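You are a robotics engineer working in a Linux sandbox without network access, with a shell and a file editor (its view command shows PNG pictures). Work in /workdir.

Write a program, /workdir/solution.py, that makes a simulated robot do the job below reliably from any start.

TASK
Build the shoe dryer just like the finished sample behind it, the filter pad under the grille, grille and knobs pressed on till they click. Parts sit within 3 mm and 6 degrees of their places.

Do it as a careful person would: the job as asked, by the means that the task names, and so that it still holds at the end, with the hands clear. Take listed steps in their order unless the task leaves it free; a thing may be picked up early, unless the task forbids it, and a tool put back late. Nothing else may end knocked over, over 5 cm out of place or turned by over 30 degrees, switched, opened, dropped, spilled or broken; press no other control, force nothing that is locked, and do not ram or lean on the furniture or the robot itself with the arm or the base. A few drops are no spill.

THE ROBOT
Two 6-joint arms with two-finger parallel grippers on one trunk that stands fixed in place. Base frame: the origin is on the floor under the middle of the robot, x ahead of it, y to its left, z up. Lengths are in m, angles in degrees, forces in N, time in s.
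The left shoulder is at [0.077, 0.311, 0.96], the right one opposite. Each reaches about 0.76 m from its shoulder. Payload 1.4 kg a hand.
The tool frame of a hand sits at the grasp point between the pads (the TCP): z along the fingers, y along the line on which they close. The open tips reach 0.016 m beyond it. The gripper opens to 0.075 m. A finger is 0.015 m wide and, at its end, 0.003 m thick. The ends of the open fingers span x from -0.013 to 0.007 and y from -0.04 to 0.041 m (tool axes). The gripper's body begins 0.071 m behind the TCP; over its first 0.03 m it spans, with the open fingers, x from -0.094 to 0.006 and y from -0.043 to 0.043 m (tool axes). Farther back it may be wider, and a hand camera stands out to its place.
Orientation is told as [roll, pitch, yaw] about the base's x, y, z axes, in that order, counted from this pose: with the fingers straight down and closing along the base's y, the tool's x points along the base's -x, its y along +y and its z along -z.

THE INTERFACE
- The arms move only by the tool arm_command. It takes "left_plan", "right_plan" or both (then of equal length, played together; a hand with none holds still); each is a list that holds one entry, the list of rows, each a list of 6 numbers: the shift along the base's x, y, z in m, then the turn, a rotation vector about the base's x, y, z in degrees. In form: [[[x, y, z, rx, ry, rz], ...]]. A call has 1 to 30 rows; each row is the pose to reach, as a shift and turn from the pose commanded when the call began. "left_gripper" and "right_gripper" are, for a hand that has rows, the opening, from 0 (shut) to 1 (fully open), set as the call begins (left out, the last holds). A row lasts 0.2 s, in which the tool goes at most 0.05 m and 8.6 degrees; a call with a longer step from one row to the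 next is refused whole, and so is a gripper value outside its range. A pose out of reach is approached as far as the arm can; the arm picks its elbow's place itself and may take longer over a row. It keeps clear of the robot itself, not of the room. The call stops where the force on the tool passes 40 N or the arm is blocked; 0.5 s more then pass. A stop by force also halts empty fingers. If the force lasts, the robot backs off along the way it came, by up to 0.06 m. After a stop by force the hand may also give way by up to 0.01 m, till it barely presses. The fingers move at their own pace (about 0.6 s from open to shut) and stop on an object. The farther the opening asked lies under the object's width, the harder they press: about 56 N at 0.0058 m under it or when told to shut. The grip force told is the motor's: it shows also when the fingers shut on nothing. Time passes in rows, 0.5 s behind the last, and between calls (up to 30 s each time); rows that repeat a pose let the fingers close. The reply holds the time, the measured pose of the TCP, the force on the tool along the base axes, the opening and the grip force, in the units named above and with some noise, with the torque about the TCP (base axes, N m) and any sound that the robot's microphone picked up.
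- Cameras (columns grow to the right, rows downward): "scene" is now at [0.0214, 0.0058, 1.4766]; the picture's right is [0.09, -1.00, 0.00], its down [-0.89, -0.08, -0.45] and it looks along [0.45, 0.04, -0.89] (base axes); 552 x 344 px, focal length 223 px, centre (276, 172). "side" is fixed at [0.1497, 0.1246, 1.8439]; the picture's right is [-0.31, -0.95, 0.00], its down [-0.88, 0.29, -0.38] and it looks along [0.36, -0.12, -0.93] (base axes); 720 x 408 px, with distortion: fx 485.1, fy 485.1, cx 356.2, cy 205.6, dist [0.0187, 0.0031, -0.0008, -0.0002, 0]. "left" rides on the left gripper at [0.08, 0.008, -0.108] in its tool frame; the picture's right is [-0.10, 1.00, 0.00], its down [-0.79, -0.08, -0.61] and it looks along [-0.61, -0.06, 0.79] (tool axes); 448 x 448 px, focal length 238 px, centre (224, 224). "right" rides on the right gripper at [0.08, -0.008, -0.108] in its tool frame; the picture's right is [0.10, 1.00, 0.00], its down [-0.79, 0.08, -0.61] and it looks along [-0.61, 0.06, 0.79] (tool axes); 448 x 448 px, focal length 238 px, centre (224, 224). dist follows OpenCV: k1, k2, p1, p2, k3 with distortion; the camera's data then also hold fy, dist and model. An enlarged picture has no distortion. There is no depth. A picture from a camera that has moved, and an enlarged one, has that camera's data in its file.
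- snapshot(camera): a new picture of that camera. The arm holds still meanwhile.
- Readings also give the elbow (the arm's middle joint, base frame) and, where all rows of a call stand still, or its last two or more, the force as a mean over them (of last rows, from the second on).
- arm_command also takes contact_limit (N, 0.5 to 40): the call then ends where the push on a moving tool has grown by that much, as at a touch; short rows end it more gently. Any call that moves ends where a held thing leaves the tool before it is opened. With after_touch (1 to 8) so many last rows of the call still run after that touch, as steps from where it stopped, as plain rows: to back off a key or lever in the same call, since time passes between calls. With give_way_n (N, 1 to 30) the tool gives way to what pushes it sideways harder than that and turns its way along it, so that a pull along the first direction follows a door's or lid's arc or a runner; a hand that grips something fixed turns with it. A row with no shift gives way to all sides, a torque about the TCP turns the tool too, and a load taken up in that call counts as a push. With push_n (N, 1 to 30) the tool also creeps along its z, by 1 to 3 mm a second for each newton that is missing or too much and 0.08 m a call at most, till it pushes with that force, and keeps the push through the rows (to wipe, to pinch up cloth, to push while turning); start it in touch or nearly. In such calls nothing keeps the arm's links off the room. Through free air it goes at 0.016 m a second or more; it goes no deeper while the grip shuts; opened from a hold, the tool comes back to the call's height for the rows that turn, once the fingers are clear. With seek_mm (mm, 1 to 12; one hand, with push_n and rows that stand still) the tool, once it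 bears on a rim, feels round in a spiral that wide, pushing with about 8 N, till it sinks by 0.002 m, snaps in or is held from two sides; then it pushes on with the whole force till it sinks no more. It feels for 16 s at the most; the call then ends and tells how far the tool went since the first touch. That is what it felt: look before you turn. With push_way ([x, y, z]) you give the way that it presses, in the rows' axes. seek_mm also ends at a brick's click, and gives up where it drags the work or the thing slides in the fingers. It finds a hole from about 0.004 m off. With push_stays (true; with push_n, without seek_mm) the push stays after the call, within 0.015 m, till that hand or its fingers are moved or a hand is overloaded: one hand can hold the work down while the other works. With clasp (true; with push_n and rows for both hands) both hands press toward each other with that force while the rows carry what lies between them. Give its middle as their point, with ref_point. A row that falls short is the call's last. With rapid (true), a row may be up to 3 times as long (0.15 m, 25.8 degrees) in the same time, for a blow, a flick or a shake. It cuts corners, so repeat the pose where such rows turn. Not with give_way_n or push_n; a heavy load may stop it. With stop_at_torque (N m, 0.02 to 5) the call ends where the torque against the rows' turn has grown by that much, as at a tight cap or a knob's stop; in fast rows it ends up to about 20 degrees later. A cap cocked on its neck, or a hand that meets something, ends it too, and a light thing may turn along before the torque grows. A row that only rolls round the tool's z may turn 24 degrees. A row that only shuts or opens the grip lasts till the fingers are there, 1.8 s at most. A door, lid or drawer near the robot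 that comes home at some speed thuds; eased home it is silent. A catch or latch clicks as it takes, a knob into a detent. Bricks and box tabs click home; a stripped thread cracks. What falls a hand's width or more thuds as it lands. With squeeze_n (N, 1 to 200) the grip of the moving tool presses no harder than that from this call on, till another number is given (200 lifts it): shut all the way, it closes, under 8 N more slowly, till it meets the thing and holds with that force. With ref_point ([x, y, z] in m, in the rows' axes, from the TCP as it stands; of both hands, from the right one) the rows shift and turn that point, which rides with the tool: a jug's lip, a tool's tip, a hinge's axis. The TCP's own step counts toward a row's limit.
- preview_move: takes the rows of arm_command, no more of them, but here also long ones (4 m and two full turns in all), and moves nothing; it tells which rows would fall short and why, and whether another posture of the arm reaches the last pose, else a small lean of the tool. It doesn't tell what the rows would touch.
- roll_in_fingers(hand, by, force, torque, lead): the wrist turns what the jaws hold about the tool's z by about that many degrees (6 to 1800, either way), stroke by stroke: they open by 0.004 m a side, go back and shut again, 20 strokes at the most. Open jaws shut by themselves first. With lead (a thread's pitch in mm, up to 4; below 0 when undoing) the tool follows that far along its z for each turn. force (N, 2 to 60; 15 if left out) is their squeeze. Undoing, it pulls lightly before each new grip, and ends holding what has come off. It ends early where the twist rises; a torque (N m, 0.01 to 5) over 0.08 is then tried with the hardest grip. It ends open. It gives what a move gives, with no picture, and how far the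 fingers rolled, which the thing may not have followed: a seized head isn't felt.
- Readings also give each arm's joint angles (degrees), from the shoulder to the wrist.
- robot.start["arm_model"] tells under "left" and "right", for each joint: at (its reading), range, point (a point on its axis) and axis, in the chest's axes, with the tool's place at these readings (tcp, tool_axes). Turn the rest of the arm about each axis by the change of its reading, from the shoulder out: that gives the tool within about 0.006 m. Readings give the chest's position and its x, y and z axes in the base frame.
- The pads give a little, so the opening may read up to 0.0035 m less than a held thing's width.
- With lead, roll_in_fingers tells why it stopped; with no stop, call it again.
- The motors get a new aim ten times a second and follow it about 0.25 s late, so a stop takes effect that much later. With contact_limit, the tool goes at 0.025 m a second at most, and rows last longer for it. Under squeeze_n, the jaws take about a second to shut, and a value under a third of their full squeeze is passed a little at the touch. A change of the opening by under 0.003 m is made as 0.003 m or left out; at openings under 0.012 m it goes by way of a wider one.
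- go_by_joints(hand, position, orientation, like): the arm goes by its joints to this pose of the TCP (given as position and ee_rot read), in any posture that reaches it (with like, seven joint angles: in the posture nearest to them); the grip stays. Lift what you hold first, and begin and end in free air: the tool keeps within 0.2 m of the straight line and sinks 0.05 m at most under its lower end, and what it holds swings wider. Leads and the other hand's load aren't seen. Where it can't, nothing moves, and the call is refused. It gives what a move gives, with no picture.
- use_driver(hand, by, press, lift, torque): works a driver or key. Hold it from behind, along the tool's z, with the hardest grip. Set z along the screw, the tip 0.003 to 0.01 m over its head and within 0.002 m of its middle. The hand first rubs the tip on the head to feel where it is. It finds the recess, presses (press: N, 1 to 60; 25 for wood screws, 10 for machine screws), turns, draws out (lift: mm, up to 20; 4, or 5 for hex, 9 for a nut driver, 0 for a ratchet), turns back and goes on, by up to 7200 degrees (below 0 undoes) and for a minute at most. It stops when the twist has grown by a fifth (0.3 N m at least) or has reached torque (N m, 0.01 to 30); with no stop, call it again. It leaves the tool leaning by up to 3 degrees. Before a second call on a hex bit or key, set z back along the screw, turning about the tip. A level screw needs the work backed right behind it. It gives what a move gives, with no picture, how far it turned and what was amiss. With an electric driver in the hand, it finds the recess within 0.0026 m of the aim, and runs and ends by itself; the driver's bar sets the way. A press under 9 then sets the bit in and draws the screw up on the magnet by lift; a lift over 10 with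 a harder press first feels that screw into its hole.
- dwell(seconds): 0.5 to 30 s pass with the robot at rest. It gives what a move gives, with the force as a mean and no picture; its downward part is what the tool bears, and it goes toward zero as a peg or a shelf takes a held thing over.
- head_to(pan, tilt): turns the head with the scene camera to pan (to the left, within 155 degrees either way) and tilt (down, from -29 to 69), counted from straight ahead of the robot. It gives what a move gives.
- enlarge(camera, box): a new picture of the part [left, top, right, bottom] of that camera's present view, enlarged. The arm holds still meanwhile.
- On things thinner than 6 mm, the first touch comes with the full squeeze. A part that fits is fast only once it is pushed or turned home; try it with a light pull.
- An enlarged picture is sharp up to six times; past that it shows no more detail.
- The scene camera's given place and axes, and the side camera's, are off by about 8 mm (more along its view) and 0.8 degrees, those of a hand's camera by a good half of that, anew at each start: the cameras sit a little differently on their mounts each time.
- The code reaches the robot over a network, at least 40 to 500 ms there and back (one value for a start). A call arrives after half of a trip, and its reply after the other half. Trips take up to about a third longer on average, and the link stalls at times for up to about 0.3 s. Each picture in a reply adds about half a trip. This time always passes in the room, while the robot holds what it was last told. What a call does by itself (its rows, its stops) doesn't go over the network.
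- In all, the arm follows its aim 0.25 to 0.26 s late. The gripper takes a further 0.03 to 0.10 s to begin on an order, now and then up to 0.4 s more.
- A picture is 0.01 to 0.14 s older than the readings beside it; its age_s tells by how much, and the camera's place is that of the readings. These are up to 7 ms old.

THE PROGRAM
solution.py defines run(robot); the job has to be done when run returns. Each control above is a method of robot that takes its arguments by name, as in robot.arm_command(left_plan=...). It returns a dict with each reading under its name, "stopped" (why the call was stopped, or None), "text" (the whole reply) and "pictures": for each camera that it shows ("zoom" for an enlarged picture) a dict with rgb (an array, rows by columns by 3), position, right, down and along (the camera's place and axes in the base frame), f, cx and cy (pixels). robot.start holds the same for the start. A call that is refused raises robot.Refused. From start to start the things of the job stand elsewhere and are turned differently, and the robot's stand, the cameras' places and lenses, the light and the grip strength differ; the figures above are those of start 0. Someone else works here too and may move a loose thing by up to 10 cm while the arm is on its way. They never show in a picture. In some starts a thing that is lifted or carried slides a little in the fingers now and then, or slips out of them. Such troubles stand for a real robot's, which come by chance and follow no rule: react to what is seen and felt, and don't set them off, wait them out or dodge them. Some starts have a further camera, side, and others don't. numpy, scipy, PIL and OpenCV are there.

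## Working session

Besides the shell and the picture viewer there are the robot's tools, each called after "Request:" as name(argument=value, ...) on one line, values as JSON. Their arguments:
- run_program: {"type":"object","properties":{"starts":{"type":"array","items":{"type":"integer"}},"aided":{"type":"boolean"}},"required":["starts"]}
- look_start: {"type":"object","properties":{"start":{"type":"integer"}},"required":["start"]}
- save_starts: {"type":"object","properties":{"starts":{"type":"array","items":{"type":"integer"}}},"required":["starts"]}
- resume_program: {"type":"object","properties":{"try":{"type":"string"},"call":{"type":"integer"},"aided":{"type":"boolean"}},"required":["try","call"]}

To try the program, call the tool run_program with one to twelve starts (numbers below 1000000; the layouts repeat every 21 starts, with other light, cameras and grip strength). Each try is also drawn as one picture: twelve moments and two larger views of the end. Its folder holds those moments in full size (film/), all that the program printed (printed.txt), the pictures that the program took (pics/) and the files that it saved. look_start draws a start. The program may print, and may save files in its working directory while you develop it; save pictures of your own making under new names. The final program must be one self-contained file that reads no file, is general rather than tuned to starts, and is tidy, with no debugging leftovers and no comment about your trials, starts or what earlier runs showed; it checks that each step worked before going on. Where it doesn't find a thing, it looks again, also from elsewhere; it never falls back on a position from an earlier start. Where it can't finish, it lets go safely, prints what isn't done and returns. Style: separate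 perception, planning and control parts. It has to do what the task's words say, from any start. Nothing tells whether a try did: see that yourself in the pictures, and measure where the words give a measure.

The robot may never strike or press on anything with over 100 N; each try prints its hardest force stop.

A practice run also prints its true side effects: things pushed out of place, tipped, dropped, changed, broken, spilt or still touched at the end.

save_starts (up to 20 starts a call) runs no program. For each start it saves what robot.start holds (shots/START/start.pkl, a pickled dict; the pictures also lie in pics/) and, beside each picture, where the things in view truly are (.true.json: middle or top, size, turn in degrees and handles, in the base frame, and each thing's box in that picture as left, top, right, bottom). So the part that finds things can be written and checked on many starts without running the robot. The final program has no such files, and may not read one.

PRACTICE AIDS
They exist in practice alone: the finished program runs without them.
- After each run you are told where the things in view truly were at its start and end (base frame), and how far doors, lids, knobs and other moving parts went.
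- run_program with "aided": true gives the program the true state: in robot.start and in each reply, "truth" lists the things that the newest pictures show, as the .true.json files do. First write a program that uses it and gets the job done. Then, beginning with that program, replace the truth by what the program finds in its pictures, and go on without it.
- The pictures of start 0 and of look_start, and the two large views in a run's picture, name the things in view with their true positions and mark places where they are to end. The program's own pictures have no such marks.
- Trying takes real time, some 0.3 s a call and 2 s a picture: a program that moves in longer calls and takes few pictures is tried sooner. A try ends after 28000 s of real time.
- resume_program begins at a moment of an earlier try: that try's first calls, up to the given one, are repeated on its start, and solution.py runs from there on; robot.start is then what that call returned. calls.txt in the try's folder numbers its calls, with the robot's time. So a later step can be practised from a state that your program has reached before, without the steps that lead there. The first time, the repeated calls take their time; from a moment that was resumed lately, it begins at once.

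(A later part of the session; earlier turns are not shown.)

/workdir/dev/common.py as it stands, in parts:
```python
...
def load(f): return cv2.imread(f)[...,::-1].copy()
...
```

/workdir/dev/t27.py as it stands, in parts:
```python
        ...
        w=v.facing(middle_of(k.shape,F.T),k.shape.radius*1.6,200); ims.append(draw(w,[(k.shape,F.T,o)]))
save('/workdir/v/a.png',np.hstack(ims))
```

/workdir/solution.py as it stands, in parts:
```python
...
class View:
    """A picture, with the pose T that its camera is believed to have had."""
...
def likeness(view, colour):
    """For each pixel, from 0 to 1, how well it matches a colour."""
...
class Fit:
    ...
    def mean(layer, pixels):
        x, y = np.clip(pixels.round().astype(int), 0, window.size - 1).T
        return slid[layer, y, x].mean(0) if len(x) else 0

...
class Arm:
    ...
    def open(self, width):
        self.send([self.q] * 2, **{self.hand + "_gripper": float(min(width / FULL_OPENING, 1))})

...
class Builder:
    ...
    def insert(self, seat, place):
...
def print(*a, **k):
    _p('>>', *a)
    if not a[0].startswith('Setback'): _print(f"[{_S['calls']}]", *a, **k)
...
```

Request:
run_program(starts=[35,2,4,6,8,9,10,17,19], aided=true)

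```text
start 35: the program ran to its end; ended at 245 s after 118 calls; force stops 0; side effects: none; picture: runs/024_start35/film.png
truly, at the start (base frame, m): long duct middle [0.534, 0.258, 0.807], turned 27.0 degrees; long duct middle [0.492, -0.115, 0.807], turned -114.0 degrees; short duct middle [0.756, 0.151, 0.787], turned -85.0 degrees; short duct middle [0.47, -0.047, 0.787], turned 48.0 degrees; shoe nozzle middle [0.783, -0.239, 0.763], turned -56.0 degrees; shoe nozzle middle [0.563, 0.149, 0.763], turned -175.0 degrees; mitten nozzle middle [0.578, 0.38, 0.769], turned 163.0 degrees; mitten nozzle middle [0.693, -0.255, 0.769], turned -91.0 degrees; filter pad middle [0.47, -0.193, 0.749], turned 143.0 degrees; cedar block middle [0.544, -0.346, 0.762], turned 106.0 degrees; filter grille middle [0.461, 0.044, 0.746], turned -21.0 degrees; heat knob middle [0.519, 0.329, 0.749], turned 29.0 degrees; timer knob middle [0.533, -0.419, 0.749], turned -145.0 degrees; dryer base middle [0.62, -0.02, 0.771], turned -90.0 degrees
truly, at the end (base frame, m): long duct middle [0.534, 0.258, 0.807], turned 27.0 degrees; long duct middle [0.492, -0.115, 0.807], turned -114.0 degrees; short duct middle [0.756, 0.151, 0.787], turned -85.0 degrees; short duct middle [0.47, -0.047, 0.787], turned 48.0 degrees; shoe nozzle middle [0.783, -0.239, 0.763], turned -56.0 degrees; shoe nozzle middle [0.563, 0.149, 0.763], turned -175.0 degrees; mitten nozzle middle [0.578, 0.38, 0.769], turned 163.0 degrees; mitten nozzle middle [0.693, -0.255, 0.769], turned -91.0 degrees; filter pad middle [0.588, 0.049, 0.779], turned 90.0 degrees; cedar block middle [0.544, -0.346, 0.762], turned 106.0 degrees; filter grille middle [0.524, 0.071, 0.746], turned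 99.0 degrees; heat knob middle [0.519, 0.329, 0.749], turned 29.0 degrees; timer knob middle [0.533, -0.419, 0.749], turned -145.0 degrees; dryer base middle [0.62, -0.02, 0.771], turned -90.0 degrees
[113] end t=237 real=396 cpu=55 186MB
[118] Not done: filter grille, heat knob, timer knob, cedar block, short duct, short duct, mitten nozzle, mitten nozzle, long duct, long duct, shoe nozzle, shoe nozzle.

start 2: the program ran to its end; ended at 1084 s after 618 calls; force stops 0; side effects: none; picture: runs/024_start2/film.png
truly, at the start (base frame, m): long duct middle [0.535, 0.164, 0.807], turned 29.0 degrees; long duct middle [0.408, -0.321, 0.807], turned -117.0 degrees; short duct middle [0.329, -0.134, 0.787], turned -147.0 degrees; short duct middle [0.601, -0.424, 0.787], turned -107.0 degrees; shoe nozzle middle [0.648, -0.069, 0.763], turned -3.0 degrees; shoe nozzle middle [0.452, 0.297, 0.763], turned 113.0 degrees; mitten nozzle middle [0.552, 0.104, 0.769], turned -99.0 degrees; mitten nozzle middle [0.33, -0.322, 0.769], turned 100.0 degrees; filter pad middle [0.488, -0.313, 0.749], turned 62.0 degrees; cedar block middle [0.472, -0.388, 0.762], turned 135.0 degrees; filter grille middle [0.395, -0.036, 0.746], turned -49.0 degrees; heat knob middle [0.388, 0.13, 0.749], turned -100.0 degrees; timer knob middle [0.501, -0.5, 0.749], turned 22.0 degrees; dryer base middle [0.52, -0.12, 0.771], turned -90.0 degrees; folded football shirt middle [0.475, 0.757, 0.791], turned -90.0 degrees
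truly, at the end (base frame, m): long duct middle [0.55, -0.089, 0.837], turned 90.0 degrees; long duct middle [0.55, -0.027, 0.837], turned -90.0 degrees; short duct middle [0.55, -0.151, 0.817], turned -90.0 degrees; short duct middle [0.55, -0.213, 0.817], turned -90.0 degrees; shoe nozzle middle [0.54, -0.027, 0.913], turned -90.0 degrees; shoe nozzle middle [0.54, -0.089, 0.913], turned -90.0 degrees; mitten nozzle middle [0.551, -0.213, 0.879], turned -90.0 degrees; mitten nozzle middle [0.55, -0.15, 0.879], turned 90.0 degrees; filter pad middle [0.488, -0.05, 0.779], turned 91.0 degrees; cedar block middle [0.488, -0.12, 0.792], turned 90.0 degrees; filter grille middle [0.488, -0.05, 0.796], turned -90.0 degrees; heat knob middle [0.488, -0.168, 0.8], turned 95.0 degrees; timer knob middle [0.488, -0.218, 0.8], turned 19.0 degrees
[618] end t=1082 real=1280 cpu=121 514MB
[618] The shoe dryer is built.

start 4: the program ran to its end; ended at 1040 s after 574 calls; force stops 0; side effects: sd duct1 on the floor; picture: runs/024_start4/film.png
truly, at the start (base frame, m): long duct middle [0.476, 0.162, 0.807], turned 35.0 degrees; long duct middle [0.353, -0.19, 0.807], turned -18.0 degrees; short duct middle [0.549, 0.289, 0.787], turned -102.0 degrees; short duct middle [0.635, -0.023, 0.787], turned -17.0 degrees; shoe nozzle middle [0.477, -0.33, 0.763], turned 10.0 degrees; shoe nozzle middle [0.344, 0.372, 0.763], turned -169.0 degrees; mitten nozzle middle [0.677, 0.094, 0.769], turned 171.0 degrees; mitten nozzle middle [0.489, -0.396, 0.769], turned -73.0 degrees; filter pad middle [0.395, -0.062, 0.749], turned -34.0 degrees; cedar block middle [0.624, -0.312, 0.762], turned -148.0 degrees; filter grille middle [0.363, 0.094, 0.746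], turned -10.0 degrees; heat knob middle [0.425, 0.327, 0.749], turned -124.0 degrees; timer knob middle [0.389, -0.418, 0.749], turned -35.0 degrees
truly, at the end (base frame, m): long duct middle [0.55, 0.073, 0.837], turned 90.0 degrees; long duct middle [0.17, -0.62, 0.012], turned -39.0 degrees; short duct middle [0.55, -0.051, 0.817], turned -90.0 degrees; short duct middle [0.55, -0.113, 0.817], turned -90.0 degrees; shoe nozzle middle [0.477, -0.33, 0.763], turned 10.0 degrees; shoe nozzle middle [0.54, 0.073, 0.913], turned -90.0 degrees; mitten nozzle middle [0.551, -0.112, 0.879], turned 90.0 degrees; mitten nozzle middle [0.551, -0.051, 0.879], turned 90.0 degrees; filter pad middle [0.488, 0.05, 0.779], turned -90.0 degrees; cedar block middle [0.488, -0.02, 0.792], turned -90.0 degrees; filter grille middle [0.363, 0.095, 0.746], turned -10.0 degrees; heat knob middle [0.488, -0.068, 0.8], turned -116.0 degrees; timer knob middle [0.488, -0.118, 0.8], turned -6.0 degrees
[574] end t=1025 real=1177 cpu=130 589MB
[574] Not done: filter grille, long duct, shoe nozzle.

start 6: the program ran to its end; ended at 1132 s after 649 calls; force stops 0; side effects: none; picture: runs/024_start6/film.png
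truly, at the start (base frame, m): long duct middle [0.483, 0.321, 0.807], turned 66.0 degrees; long duct middle [0.305, -0.135, 0.807], turned 111.0 degrees; short duct middle [0.43, 0.357, 0.787], turned 128.0 degrees; short duct middle [0.683, -0.212, 0.787], turned -165.0 degrees; shoe nozzle middle [0.502, -0.347, 0.763], turned 130.0 degrees; shoe nozzle middle [0.506, 0.213, 0.763], turned -79.0 degrees; mitten nozzle middle [0.43, 0.425, 0.769], turned -100.0 degrees; mitten nozzle middle [0.51, -0.209, 0.769], turned -100.0 degrees; filter pad middle [0.393, -0.251, 0.749], turned 129.0 degrees; cedar block middle [0.457, -0.287, 0.762], turned 15.0 degrees; filter grille middle [0.337, 0.039, 0.746], turned -69.0 degrees; heat knob middle [0.336, 0.221, 0.749], turned -86.0 degrees; timer knob middle [0.402, -0.494, 0.749], turned -142.0 degrees; dryer base middle [0.52, -0.02, 0.771], turned -90.0 degrees
truly, at the end (base frame, m): long duct middle [0.55, 0.073, 0.837], turned 90.0 degrees; long duct middle [0.55, 0.011, 0.837], turned 90.0 degrees; short duct middle [0.55, -0.113, 0.817], turned 90.0 degrees; short duct middle [0.55, -0.051, 0.817], turned -90.0 degrees; shoe nozzle middle [0.54, 0.011, 0.913], turned -90.0 degrees; shoe nozzle middle [0.54, 0.072, 0.913], turned -90.0 degrees; mitten nozzle middle [0.55, -0.113, 0.879], turned -91.0 degrees; mitten nozzle middle [0.551, -0.05, 0.879], turned -90.0 degrees; filter pad middle [0.487, 0.05, 0.779], turned 90.0 degrees; cedar block middle [0.488, -0.02, 0.792], turned 90.0 degrees; filter grille middle [0.488, 0.05, 0.796], turned -90.0 degrees; heat knob middle [0.488, -0.068, 0.8], turned -40.0 degrees; timer knob middle [0.488, -0.118, 0.8], turned 144.0 degrees
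[649] end t=1129 real=1383 cpu=119 505MB
[649] The shoe dryer is built.

start 8: the program ran to its end; ended at 1134 s after 589 calls; force stops 0; side effects: none; picture: runs/024_start8/film.png
truly, at the start (base frame, m): long duct middle [0.691, 0.027, 0.807], turned 70.0 degrees; long duct middle [0.563, -0.488, 0.807], turned 125.0 degrees; short duct middle [0.357, -0.282, 0.787], turned -119.0 degrees; short duct middle [0.602, -0.307, 0.787], turned -95.0 degrees; shoe nozzle middle [0.263, -0.284, 0.763], turned -107.0 degrees; shoe nozzle middle [0.491, 0.091, 0.763], turned -38.0 degrees; mitten nozzle middle [0.476, -0.021, 0.769], turned -32.0 degrees; mitten nozzle middle [0.352, -0.452, 0.769], turned 171.0 degrees; filter pad middle [0.325, -0.379, 0.749], turned -138.0 degrees; cedar block middle [0.492, -0.487, 0.762], turned -61.0 degrees; filter grille middle [0.346, -0.116, 0.746], turned 13.0 degrees; heat knob middle [0.35, -0.031, 0.749], turned 45.0 degrees; timer knob middle [0.294, -0.508, 0.749], turned -102.0 degrees; dryer base middle [0.47, -0.27, 0.771], turned -90.0 degrees
truly, at the end (base frame, m): long duct middle [0.5, -0.239, 0.837], turned 90.0 degrees; long duct middle [0.5, -0.177, 0.837], turned 90.0 degrees; short duct middle [0.5, -0.301, 0.817], turned 90.0 degrees; short duct middle [0.5, -0.363, 0.817], turned -90.0 degrees; shoe nozzle middle [0.489, -0.239, 0.913], turned -90.0 degrees; shoe nozzle middle [0.49, -0.177, 0.913], turned -90.0 degrees; mitten nozzle middle [0.5, -0.364, 0.879], turned -90.0 degrees; mitten nozzle middle [0.5, -0.3, 0.879], turned -90.0 degrees; filter pad middle [0.438, -0.2, 0.779], turned -90.0 degrees; cedar block middle [0.438, -0.27, 0.792], turned 90.0 degrees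; filter grille middle [0.346, -0.116, 0.746], turned 13.0 degrees; heat knob middle [0.438, -0.318, 0.8], turned -45.0 degrees; timer knob middle [0.438, -0.368, 0.8], turned -103.0 degrees; folded football shirt middle [0.425, 0.607, 0.791], turned -90.0 degrees; folded football shirt middle [0.42, 0.608, 0.771], turned -89.0 degrees; folded football shirt middle [0.419, 0.603, 0.75], turned -91.0 degrees
[589] end t=1123 real=1261 cpu=124 322MB
[589] Not done: filter grille.

start 9: the program ran to its end; ended at 1377 s after 723 calls; force stops 1, the hardest at 40 N; side effects: none; picture: runs/024_start9/film.png
truly, at the start (base frame, m): long duct middle [0.517, 0.505, 0.807], turned -90.0 degrees; long duct middle [0.633, 0.008, 0.807], turned 172.0 degrees; short duct middle [0.503, 0.346, 0.787], turned 96.0 degrees; short duct middle [0.336, -0.191, 0.787], turned 139.0 degrees; shoe nozzle middle [0.73, -0.105, 0.763], turned 175.0 degrees; shoe nozzle middle [0.361, 0.254, 0.763], turned -152.0 degrees; mitten nozzle middle [0.63, 0.075, 0.769], turned -67.0 degrees; mitten nozzle middle [0.373, -0.255, 0.769], turned 8.0 degrees; filter pad middle [0.375, -0.067, 0.749], turned 11.0 degrees; cedar block middle [0.503, -0.171, 0.762], turned -36.0 degrees; filter grille middle [0.344, 0.142, 0.746], turned -110.0 degrees; heat knob middle [0.378, 0.457, 0.749], turned 149.0 degrees; timer knob middle [0.314, -0.284, 0.749], turned 164.0 degrees; dryer base middle [0.52, 0.08, 0.771], turned -90.0 degrees
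truly, at the end (base frame, m): long duct middle [0.55, 0.173, 0.837], turned -90.0 degrees; long duct middle [0.55, 0.111, 0.837], turned 91.0 degrees; short duct middle [0.55, 0.049, 0.817], turned 90.0 degrees; short duct middle [0.55, -0.013, 0.817], turned 90.0 degrees; shoe nozzle middle [0.73, -0.105, 0.763], turned 175.0 degrees; shoe nozzle middle [0.54, 0.173, 0.913], turned -90.0 degrees; mitten nozzle middle [0.55, -0.012, 0.879], turned -90.0 degrees; mitten nozzle middle [0.551, 0.049, 0.879], turned 90.0 degrees; filter pad middle [0.488, 0.15, 0.779], turned -90.0 degrees; cedar block middle [0.488, 0.08, 0.792], turned -90.0 degrees; filter grille middle [0.488, 0.15, 0.796], turned 90.0 degrees; heat knob middle [0.488, 0.032, 0.8], turned 134.0 degrees; timer knob middle [0.488, -0.018, 0.8], turned -152.0 degrees
[723] end t=1366 real=1494 cpu=124 330MB
[723] Not done: shoe nozzle.

start 10: the program ran to its end; ended at 1185 s after 675 calls; force stops 0; side effects: none; picture: runs/024_start10/film.png
truly, at the start (base frame, m): long duct middle [0.662, 0.019, 0.807], turned 154.0 degrees; long duct middle [0.593, -0.37, 0.807], turned -163.0 degrees; short duct middle [0.589, 0.384, 0.787], turned 41.0 degrees; short duct middle [0.458, -0.362, 0.787], turned -3.0 degrees; shoe nozzle middle [0.656, -0.163, 0.763], turned -21.0 degrees; shoe nozzle middle [0.556, 0.147, 0.763], turned 41.0 degrees; mitten nozzle middle [0.371, 0.307, 0.769], turned -141.0 degrees; mitten nozzle middle [0.636, -0.257, 0.769], turned -102.0 degrees; filter pad middle [0.358, -0.159, 0.749], turned 173.0 degrees; cedar block middle [0.466, -0.24, 0.762], turned -27.0 degrees; filter grille middle [0.465, 0.14, 0.746], turned -66.0 degrees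; heat knob middle [0.349, 0.217, 0.749], turned -137.0 degrees; timer knob middle [0.384, -0.365, 0.749], turned 73.0 degrees; dryer base middle [0.52, -0.07, 0.771], turned -90.0 degrees
truly, at the end (base frame, m): long duct middle [0.55, -0.039, 0.837], turned 90.0 degrees; long duct middle [0.55, 0.023, 0.837], turned -90.0 degrees; short duct middle [0.55, -0.163, 0.817], turned -90.0 degrees; short duct middle [0.55, -0.101, 0.817], turned 90.0 degrees; shoe nozzle middle [0.54, 0.024, 0.913], turned -90.0 degrees; shoe nozzle middle [0.54, -0.038, 0.913], turned -90.0 degrees; mitten nozzle middle [0.551, -0.163, 0.879], turned -90.0 degrees; mitten nozzle middle [0.55, -0.1, 0.879], turned -90.0 degrees; filter pad middle [0.488, 0.0, 0.779], turned 90.0 degrees; cedar block middle [0.488, -0.07, 0.792], turned -90.0 degrees; filter grille middle [0.488, 0.0, 0.796], turned -90.0 degrees; heat knob middle [0.488, -0.118, 0.8], turned 88.0 degrees; timer knob middle [0.488, -0.168, 0.8], turned 102.0 degrees
[675] end t=1182 real=1393 cpu=121 418MB
[675] The shoe dryer is built.

start 17: the program ran to its end; ended at 1101 s after 632 calls; force stops 0; side effects: none; picture: runs/024_start17/film.png
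truly, at the start (base frame, m): long duct middle [0.612, 0.058, 0.807], turned -87.0 degrees; long duct middle [0.615, -0.287, 0.807], turned -121.0 degrees; short duct middle [0.53, 0.336, 0.787], turned 65.0 degrees; short duct middle [0.469, -0.186, 0.787], turned -25.0 degrees; shoe nozzle middle [0.542, -0.217, 0.763], turned 120.0 degrees; shoe nozzle middle [0.457, 0.324, 0.763], turned 143.0 degrees; mitten nozzle middle [0.634, 0.265, 0.769], turned -123.0 degrees; mitten nozzle middle [0.518, -0.29, 0.769], turned -162.0 degrees; filter pad middle [0.412, -0.068, 0.749], turned -62.0 degrees; cedar block middle [0.548, -0.083, 0.762], turned 93.0 degrees; filter grille middle [0.394, 0.168, 0.746], turned 62.0 degrees; heat knob middle [0.37, 0.307, 0.749], turned -97.0 degrees; timer knob middle [0.36, -0.146, 0.749], turned -156.0 degrees
truly, at the end (base frame, m): long duct middle [0.55, 0.111, 0.837], turned -90.0 degrees; long duct middle [0.55, 0.173, 0.837], turned -90.0 degrees; short duct middle [0.55, 0.049, 0.817], turned 90.0 degrees; short duct middle [0.55, -0.013, 0.817], turned -90.0 degrees; shoe nozzle middle [0.54, 0.11, 0.913], turned -90.0 degrees; shoe nozzle middle [0.54, 0.173, 0.913], turned -90.0 degrees; mitten nozzle middle [0.551, 0.049, 0.879], turned -90.0 degrees; mitten nozzle middle [0.55, -0.013, 0.879], turned -90.0 degrees; filter pad middle [0.488, 0.15, 0.779], turned -90.0 degrees; cedar block middle [0.488, 0.08, 0.792], turned 91.0 degrees; filter grille middle [0.488, 0.15, 0.796], turned 90.0 degrees; heat knob middle [0.488, 0.032, 0.8], turned -142.0 degrees; timer knob middle [0.488, -0.018, 0.8], turned -139.0 degrees
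[632] end t=1100 real=1273 cpu=140 490MB
[632] The shoe dryer is built.

start 19: the program ran to its end; ended at 1133 s after 640 calls; force stops 0; side effects: none; picture: runs/024_start19/film.png
truly, at the start (base frame, m): long duct middle [0.602, 0.316, 0.807], turned -62.0 degrees; long duct middle [0.394, -0.269, 0.807], turned 79.0 degrees; short duct middle [0.383, 0.442, 0.787], turned 164.0 degrees; short duct middle [0.556, -0.325, 0.787], turned -70.0 degrees; shoe nozzle middle [0.349, -0.193, 0.763], turned 156.0 degrees; shoe nozzle middle [0.337, 0.201, 0.763], turned -60.0 degrees; mitten nozzle middle [0.514, 0.395, 0.769], turned -14.0 degrees; mitten nozzle middle [0.507, -0.2, 0.769], turned 19.0 degrees; filter pad middle [0.441, -0.18, 0.749], turned 107.0 degrees; cedar block middle [0.634, -0.249, 0.762], turned -173.0 degrees; filter grille middle [0.351, 0.108, 0.746], turned -92.0 degrees; heat knob middle [0.399, 0.263, 0.749], turned 116.0 degrees; timer knob middle [0.506, -0.416, 0.749], turned -53.0 degrees
truly, at the end (base frame, m): long duct middle [0.55, 0.123, 0.837], turned -90.0 degrees; long duct middle [0.55, 0.061, 0.837], turned 90.0 degrees; short duct middle [0.55, -0.063, 0.817], turned 90.0 degrees; short duct middle [0.55, -0.001, 0.817], turned -90.0 degrees; shoe nozzle middle [0.54, 0.061, 0.913], turned -90.0 degrees; shoe nozzle middle [0.54, 0.123, 0.913], turned -90.0 degrees; mitten nozzle middle [0.55, -0.001, 0.879], turned -91.0 degrees; mitten nozzle middle [0.55, -0.062, 0.879], turned 90.0 degrees; filter pad middle [0.488, 0.1, 0.779], turned 90.0 degrees; cedar block middle [0.488, 0.03, 0.792], turned -90.0 degrees; filter grille middle [0.488, 0.1, 0.796], turned -90.0 degrees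; heat knob middle [0.488, -0.018, 0.8], turned 56.0 degrees; timer knob middle [0.488, -0.068, 0.8], turned -24.0 degrees
[640] end t=1130 real=1337 cpu=106 455MB
[640] The shoe dryer is built.
```

```bash
cd /workdir; cat > dev/lg.sh <<'E'
#!/bin/bash
# lg.sh RUN [from to]: digest, or all lines between two calls
f=/workdir/runs/$1/log.txt; echo "--- $1"
if [ -n "$2" ]; then awk -F'[][]' -v a=$2 -v b=$3 '($2>=a && $2<=b)' $f; else grep -E '>>|!!|DROP|identify|suspect|force|search|CRASH|Error' $f | grep -v "heard: snap"; fi | sed -E 's/ t=[0-9]+ real=[0-9]+//; s/np.float64//g' | cut -c1-${W:-160}
E
chmod +x dev/lg.sh; dev/lg.sh 024_start35 40 120; for s in 4 8 9; do dev/lg.sh 024_start$s; done
```

```text
--- 024_start35
[40] == filter pad right seat cost 2.1 w 60 tilt 45>45 from [475.7 -194.1 726.3] to [594.9 49.1 756.3]
[43] look 0.83 moved [-1.2 4.5 -0.8 -0.3 0.4 -0.1] e[-0.2 3.5 -0.8] t0 tool err 
[46] look 0.77 moved [0.5 0.2 0.2 -0.3 0.3 0.1] e[0.3 3.8 -0.6] t0 tool err [1.8 -0.2 -0.2 -0.3 0.1 -0.1]
[49] hold 0.82 [2.1 -0.3 -3. -0.2 0.8 0.2] w 0.0597
[53] seat 0.81 [0.8 0.5 40.8 0.6 -1.7 0.1] dhold [0.3 0.5 -0. -1.6] e[0.9 0.5 0.9] t2
[58] seat 0.61/0.64 [-2.1 0.7 22.1 0.8 2. -0.3] dhold [0.2 -0.3 0. 1.9] e[0.5 0.6 0.2] t0
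[67] seat 0.75 [-0.6 -0.9 26.5 -0.8 0.9 0.2] dhold [0.4 0.2 0.5 1.1] e[0.8 0.2 -0.4] t2
[68] lower 26.5 17:12.2/3,3N True [0.9 0.6]
[71] seat 0.57/0.76 [-3.4 0.5 11.5 -0.9 13.8 -0.] dhold [3. -0.1 2.8 13.] e[-1. 0.6 -3.7] t2
[76] left 0.77 [0.2 -0.3 0.3 -0. -0.1 -0.1] dhold False e[0.5 0.7 0.4] t0
[80] == filter grille left seat cost 3.9 w 72 tilt 35>35 from [468.1 43.5 726.3] to [594.9 49.1 776.3]
[84] look 0.76 moved [-3.2 -0.8 0.6 -0.1 0.4 -0.2] e[-2.7 -1.3 0.5] t0 tool err 
[91] look 0.70 moved [0.5 -0. -0.2 0.1 0.1 -0.1] e[-2.2 -1.3 0.3] t0 tool err [0.7 0.2 -12.7 0.1 0.2 -0.2]
[94] look 0.71 moved [0.5 0.5 -0.1 -0. -0. 0.1] e[-1.7 -0.8 0.2] t0 tool err [0.3 0.3 -14.6 -0. 0. 0.2]
[98] hold 0.71/0.61 [-1.6 0.2 0.6 -0.1 0. -0.2] w 0.071
[102] seat 0.82 [-3.3 -1.5 33.5 0.2 0.3 0.] dhold [0.1 -0.2 -0.2 -0.] e[1. -0.5 0.4] t0
[109] seat 0.52/0.71 [-1.4 14.7 11.6 -0. 21.1 -0.3] dhold [-3.6 14.2 -2. 21.] e[0.9 14.7 4.1] t0
[109] >> Setback: the filter grille has shifted too far in the fingers.
[110] >> Setback: there is no room to put the filter grille down.
[111] >> Setback: there is no room to put the filter grille down.
[112] >> Setback: there is no room to put the filter grille down.
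[113] >> Setback: there is no room to put the filter grille down.
[113] >> end cpu=55 186MB
[113] forces [1.2 3.2 6.7 6.8]
[113] >> Setback: the arms can't get clear.
[114] >> Setback: there is no room to put the filter grille down.
[115] >> Setback: there is no room to put the filter grille down.
[116] >> Setback: there is no room to put the filter grille down.
[117] >> Setback: there is no room to put the filter grille down.
[117] >> Setback: the arms can't get clear.
[118] !! ['heard: thud'] None
[118] >> Not done: filter grille, heat knob, timer knob, cedar block, short duct, short duct, mitten nozzle, mitten nozzle, long duct, long duct, shoe nozzle, s
--- 024_start4
[14] search: missing 13 found 12 still ['filter grille']
[47] search: missing 1 found [('filter grille', [619.0, -57.0, 763.0], (0.0))] still []
[52] identify filter grille 0.57 at [576. -43.4 748.9] tilt 90 e[204.5 -133.2 15.8] t0 12s
[68] >> Setback: the filter pad has shifted too far in the fingers.
[123] >> Setback: the heat knob isn't where it was.
[132] search: missing 1 found [('heat knob', [371.0, 305.0, 727.0], (1.0))] still []
[136] identify heat knob 0.95 at [369.4 308.3 740.1] tilt 0 e[-1.1 4. 4.] t0 1s
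[315] >> Setback: the long duct isn't where it was.
[328] identify long duct 0.63 at [546.1 -7.1 790.] tilt 141 e[61.4 -165. -4.1] t0 11s
[419] !! ['heard: thud'] None
[574] >> end cpu=130 589MB
[574] forces [1.2 2.6 5.4 7.1]
[574] >> Not done: filter grille, long duct, shoe nozzle.
--- 024_start8
[14] search: missing 13 found 13 still []
[48] identify filter grille 0.64 at [392.1 -314.9 783.4] tilt 68 e[42.5 -207.7 40.9] t0 9s
[92] search: missing 1 found [('filter grille', [379.0, -288.0, 773.0], (0.0))] still []
[95] identify filter grille 0.49 at [380.1 -295.5 821.7] tilt 115 e[30.6 -188.3 79.3] t0 9s
[148] search: missing 1 found [('filter grille', [380.0, -289.0, 772.0], (0.0))] still []
[151] identify filter grille 0.69 at [392.6 -292.1 784.4] tilt 70 e[43.1 -185. 41.9] t0 9s
[172] >> Setback: the filter grille isn't in the fingers as planned.
[182] identify filter grille 0.76 at [434.6 -317.1 742.1] tilt 0 e[85. -210.1 -0.4] t0 9s
[589] >> end cpu=124 322MB
[589] forces [1.2 2.3 4. 6.3]
[589] >> Not done: filter grille.
--- 024_start9
[14] search: missing 13 found 13 still []
[490] force right [-22.2 -6.7 -1.4] ['pick', 'reach_for', 'come_to']
[491] !! [] stopped in row 3 (right hand): the force on the tool passed its limit at 40 N (the readings are from after the stop); the commanded pose is now the 
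[491] >> Setback: the right arm was stopped (stopped in row 3 (right hand): the force on the tool passed its limit at 40 N (the readings are from after the stop
[597] force right [-37.5 -7.5 8.5] ['pick', 'reach_for', 'come_to']
[597] >> Setback: the right arm doesn't follow its command.
[609] >> Setback: the right arm doesn't follow its command.
[621] >> Setback: the right arm doesn't follow its command.
[632] >> Setback: the right arm doesn't follow its command.
[643] >> Setback: the right arm doesn't follow its command.
[654] >> Setback: the right arm doesn't follow its command.
[665] >> Setback: the right arm doesn't follow its command.
[676] >> Setback: the right arm doesn't follow its command.
[688] >> Setback: the right arm doesn't follow its command.
[700] >> Setback: the right arm doesn't follow its command.
[723] >> end cpu=124 330MB
[723] forces [1.4 4.2 7.5 39.2]
[723] >> Not done: shoe nozzle.
```

```bash
cd /workdir; cat > dev/im.py <<'E'
# im.py cols height RUN:call ...
import cv2,glob,numpy as np,sys
cols,H=int(sys.argv[1]),int(sys.argv[2]); ims=[]
for a in sys.argv[3:]:
    r,ns=a.split(':')
    for n in ns.split(','):
        for f in sorted(glob.glob(f'/workdir/runs/{r}/d{int(n):04d}_*.jpg')):
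            im=cv2.imread(f); im=cv2.resize(im,(int(im.shape[1]*H/im.shape[0]),H),interpolation=cv2.INTER_AREA); cv2.putText(im,r[-4:]+':'+n,(60,14),0,.5,(0,255,255),2); ims.append(im)
rows=[np.hstack(ims[i:i+cols]) for i in range(0,len(ims),cols)]; W=max(r.shape[1] for r in rows)
cv2.imwrite('/workdir/v/a.png',np.vstack([np.pad(r,((0,0),(0,W-r.shape[1]),(0,0))) for r in rows]))
E
python3 dev/im.py 1 520 024_start4:14 024_start8:14
```

```text
(no output)
```

View /workdir/v/a.png

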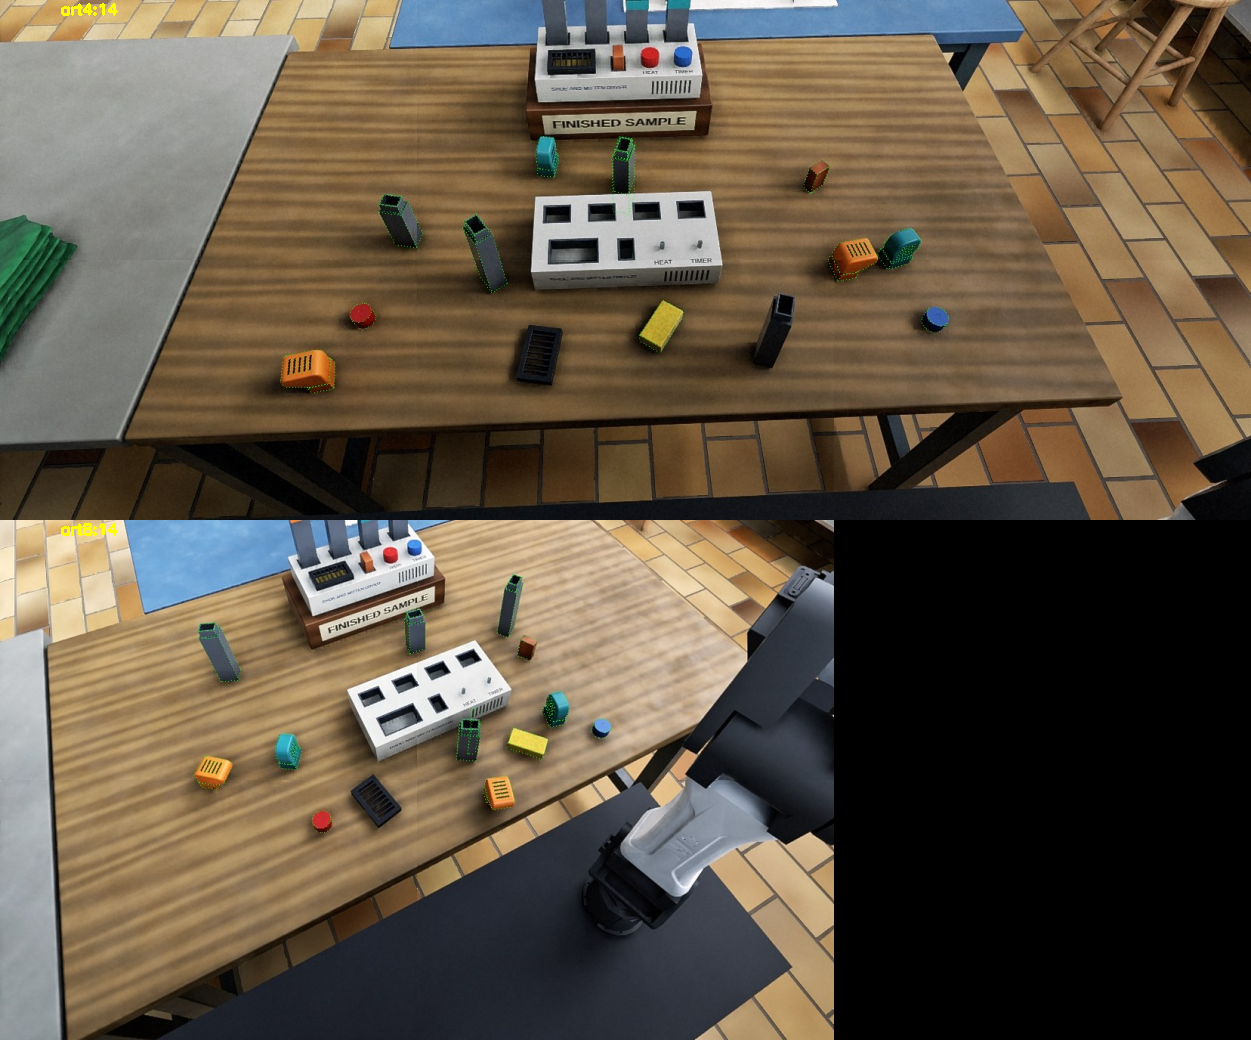

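```bash
cd /workdir; cat > dev/t31.py <<'E'
import sys,pickle; sys.path.insert(0,'/workdir')
from solution import *
np.set_printoptions(precision=2,suppress=True,linewidth=200)
ims=[]
for r,pts in (('024_start4',[(540,335),(540,355),(772,340),(485,255)]),('024_start8',[(365,270),(377,282),(468,225)])):
    rgb,f,c,T,base,known,miss=pickle.load(open(f'/workdir/runs/{r}/s0014.pkl','rb')); v=View(rgb,f,c,T); k=rgb.shape[0]/520
    hsv=cv2.cvtColor(v.image/255,cv2.COLOR_RGB2HSV)
    for x,y in pts:
        x,y=int(x*k),int(y*k); print(r,v.image[y-3:y+4,x-3:x+4].mean((0,1)),np.median(hsv[y-3:y+4,x-3:x+4],(0,1)),likeness(v,'grey')[y-3:y+4,x-3:x+4].mean())
    l=(likeness(v,'grey')*255).astype(np.uint8); ims.append(cv2.resize(l,None,fx=400/l.shape[0],fy=400/l.shape[0],interpolation=cv2.INTER_AREA))
cv2.imwrite('/workdir/v/a.png',np.hstack(ims))
E
python3 dev/t31.py; grep -h "base\b" runs/024_start{4,8}/log.txt | head
```

```text
[0] 024_start4 [11.27 10.77 11.49] [217.92   0.39   0.05] 0.71835685
[0] 024_start4 [19.62 15.92 12.45] [34.02  0.5   0.09] 0.35795233
[0] 024_start4 [12.4  12.61 13.79] [229.72   0.1    0.06] 1.0
[0] 024_start4 [59.88 65.27 72.6 ] [214.9    0.17   0.28] 1.0
[0] 024_start8 [28.37 26.59 27.16] [229.06   0.14   0.12] 0.72740716
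[0] 024_start8 [30.28 27.85 27.3 ] [30.05  0.15  0.12] 0.57968134
[0] 024_start8 [46.07 46.69 52.67] [234.4    0.13   0.21] 1.0
[8] base [528.6 -24.1 777.1] -90.14391077612547 [('heat ', 48, 1), ('timer', 98, 1), ('cedar', 0, 1), ('short', 31, 1), ('short', 93, 1), ('mitte', 31, 1), ('mitte', 93, 1), ('long ', -93, 1), ('long ', -31, 1), ('shoe ', -93, 1), ('shoe ', -31, 1)] [99.8 98.8 101.4]
[14] true base? [519.6 -20. 790.] [0.4 -0. -0. -0. -0. -0.]
[8] base [473.4 -260.8 786.5] -89.76862351354524 [('heat ', 48, 1), ('timer', 98, 1), ('cedar', 0, 1), ('short', 31, 1), ('short', 93, 1), ('mitte', 31, 1), ('mitte', 93, 1), ('long ', -93, 1), ('long ', -31, 1), ('shoe ', -93, 1), ('shoe ', -31, 1)] [101.1 99.4 99.6]
[14] true base? [469.7 -269.6 789.9] [0.3 -0.4 0.1 -0. 0. 0.]
```

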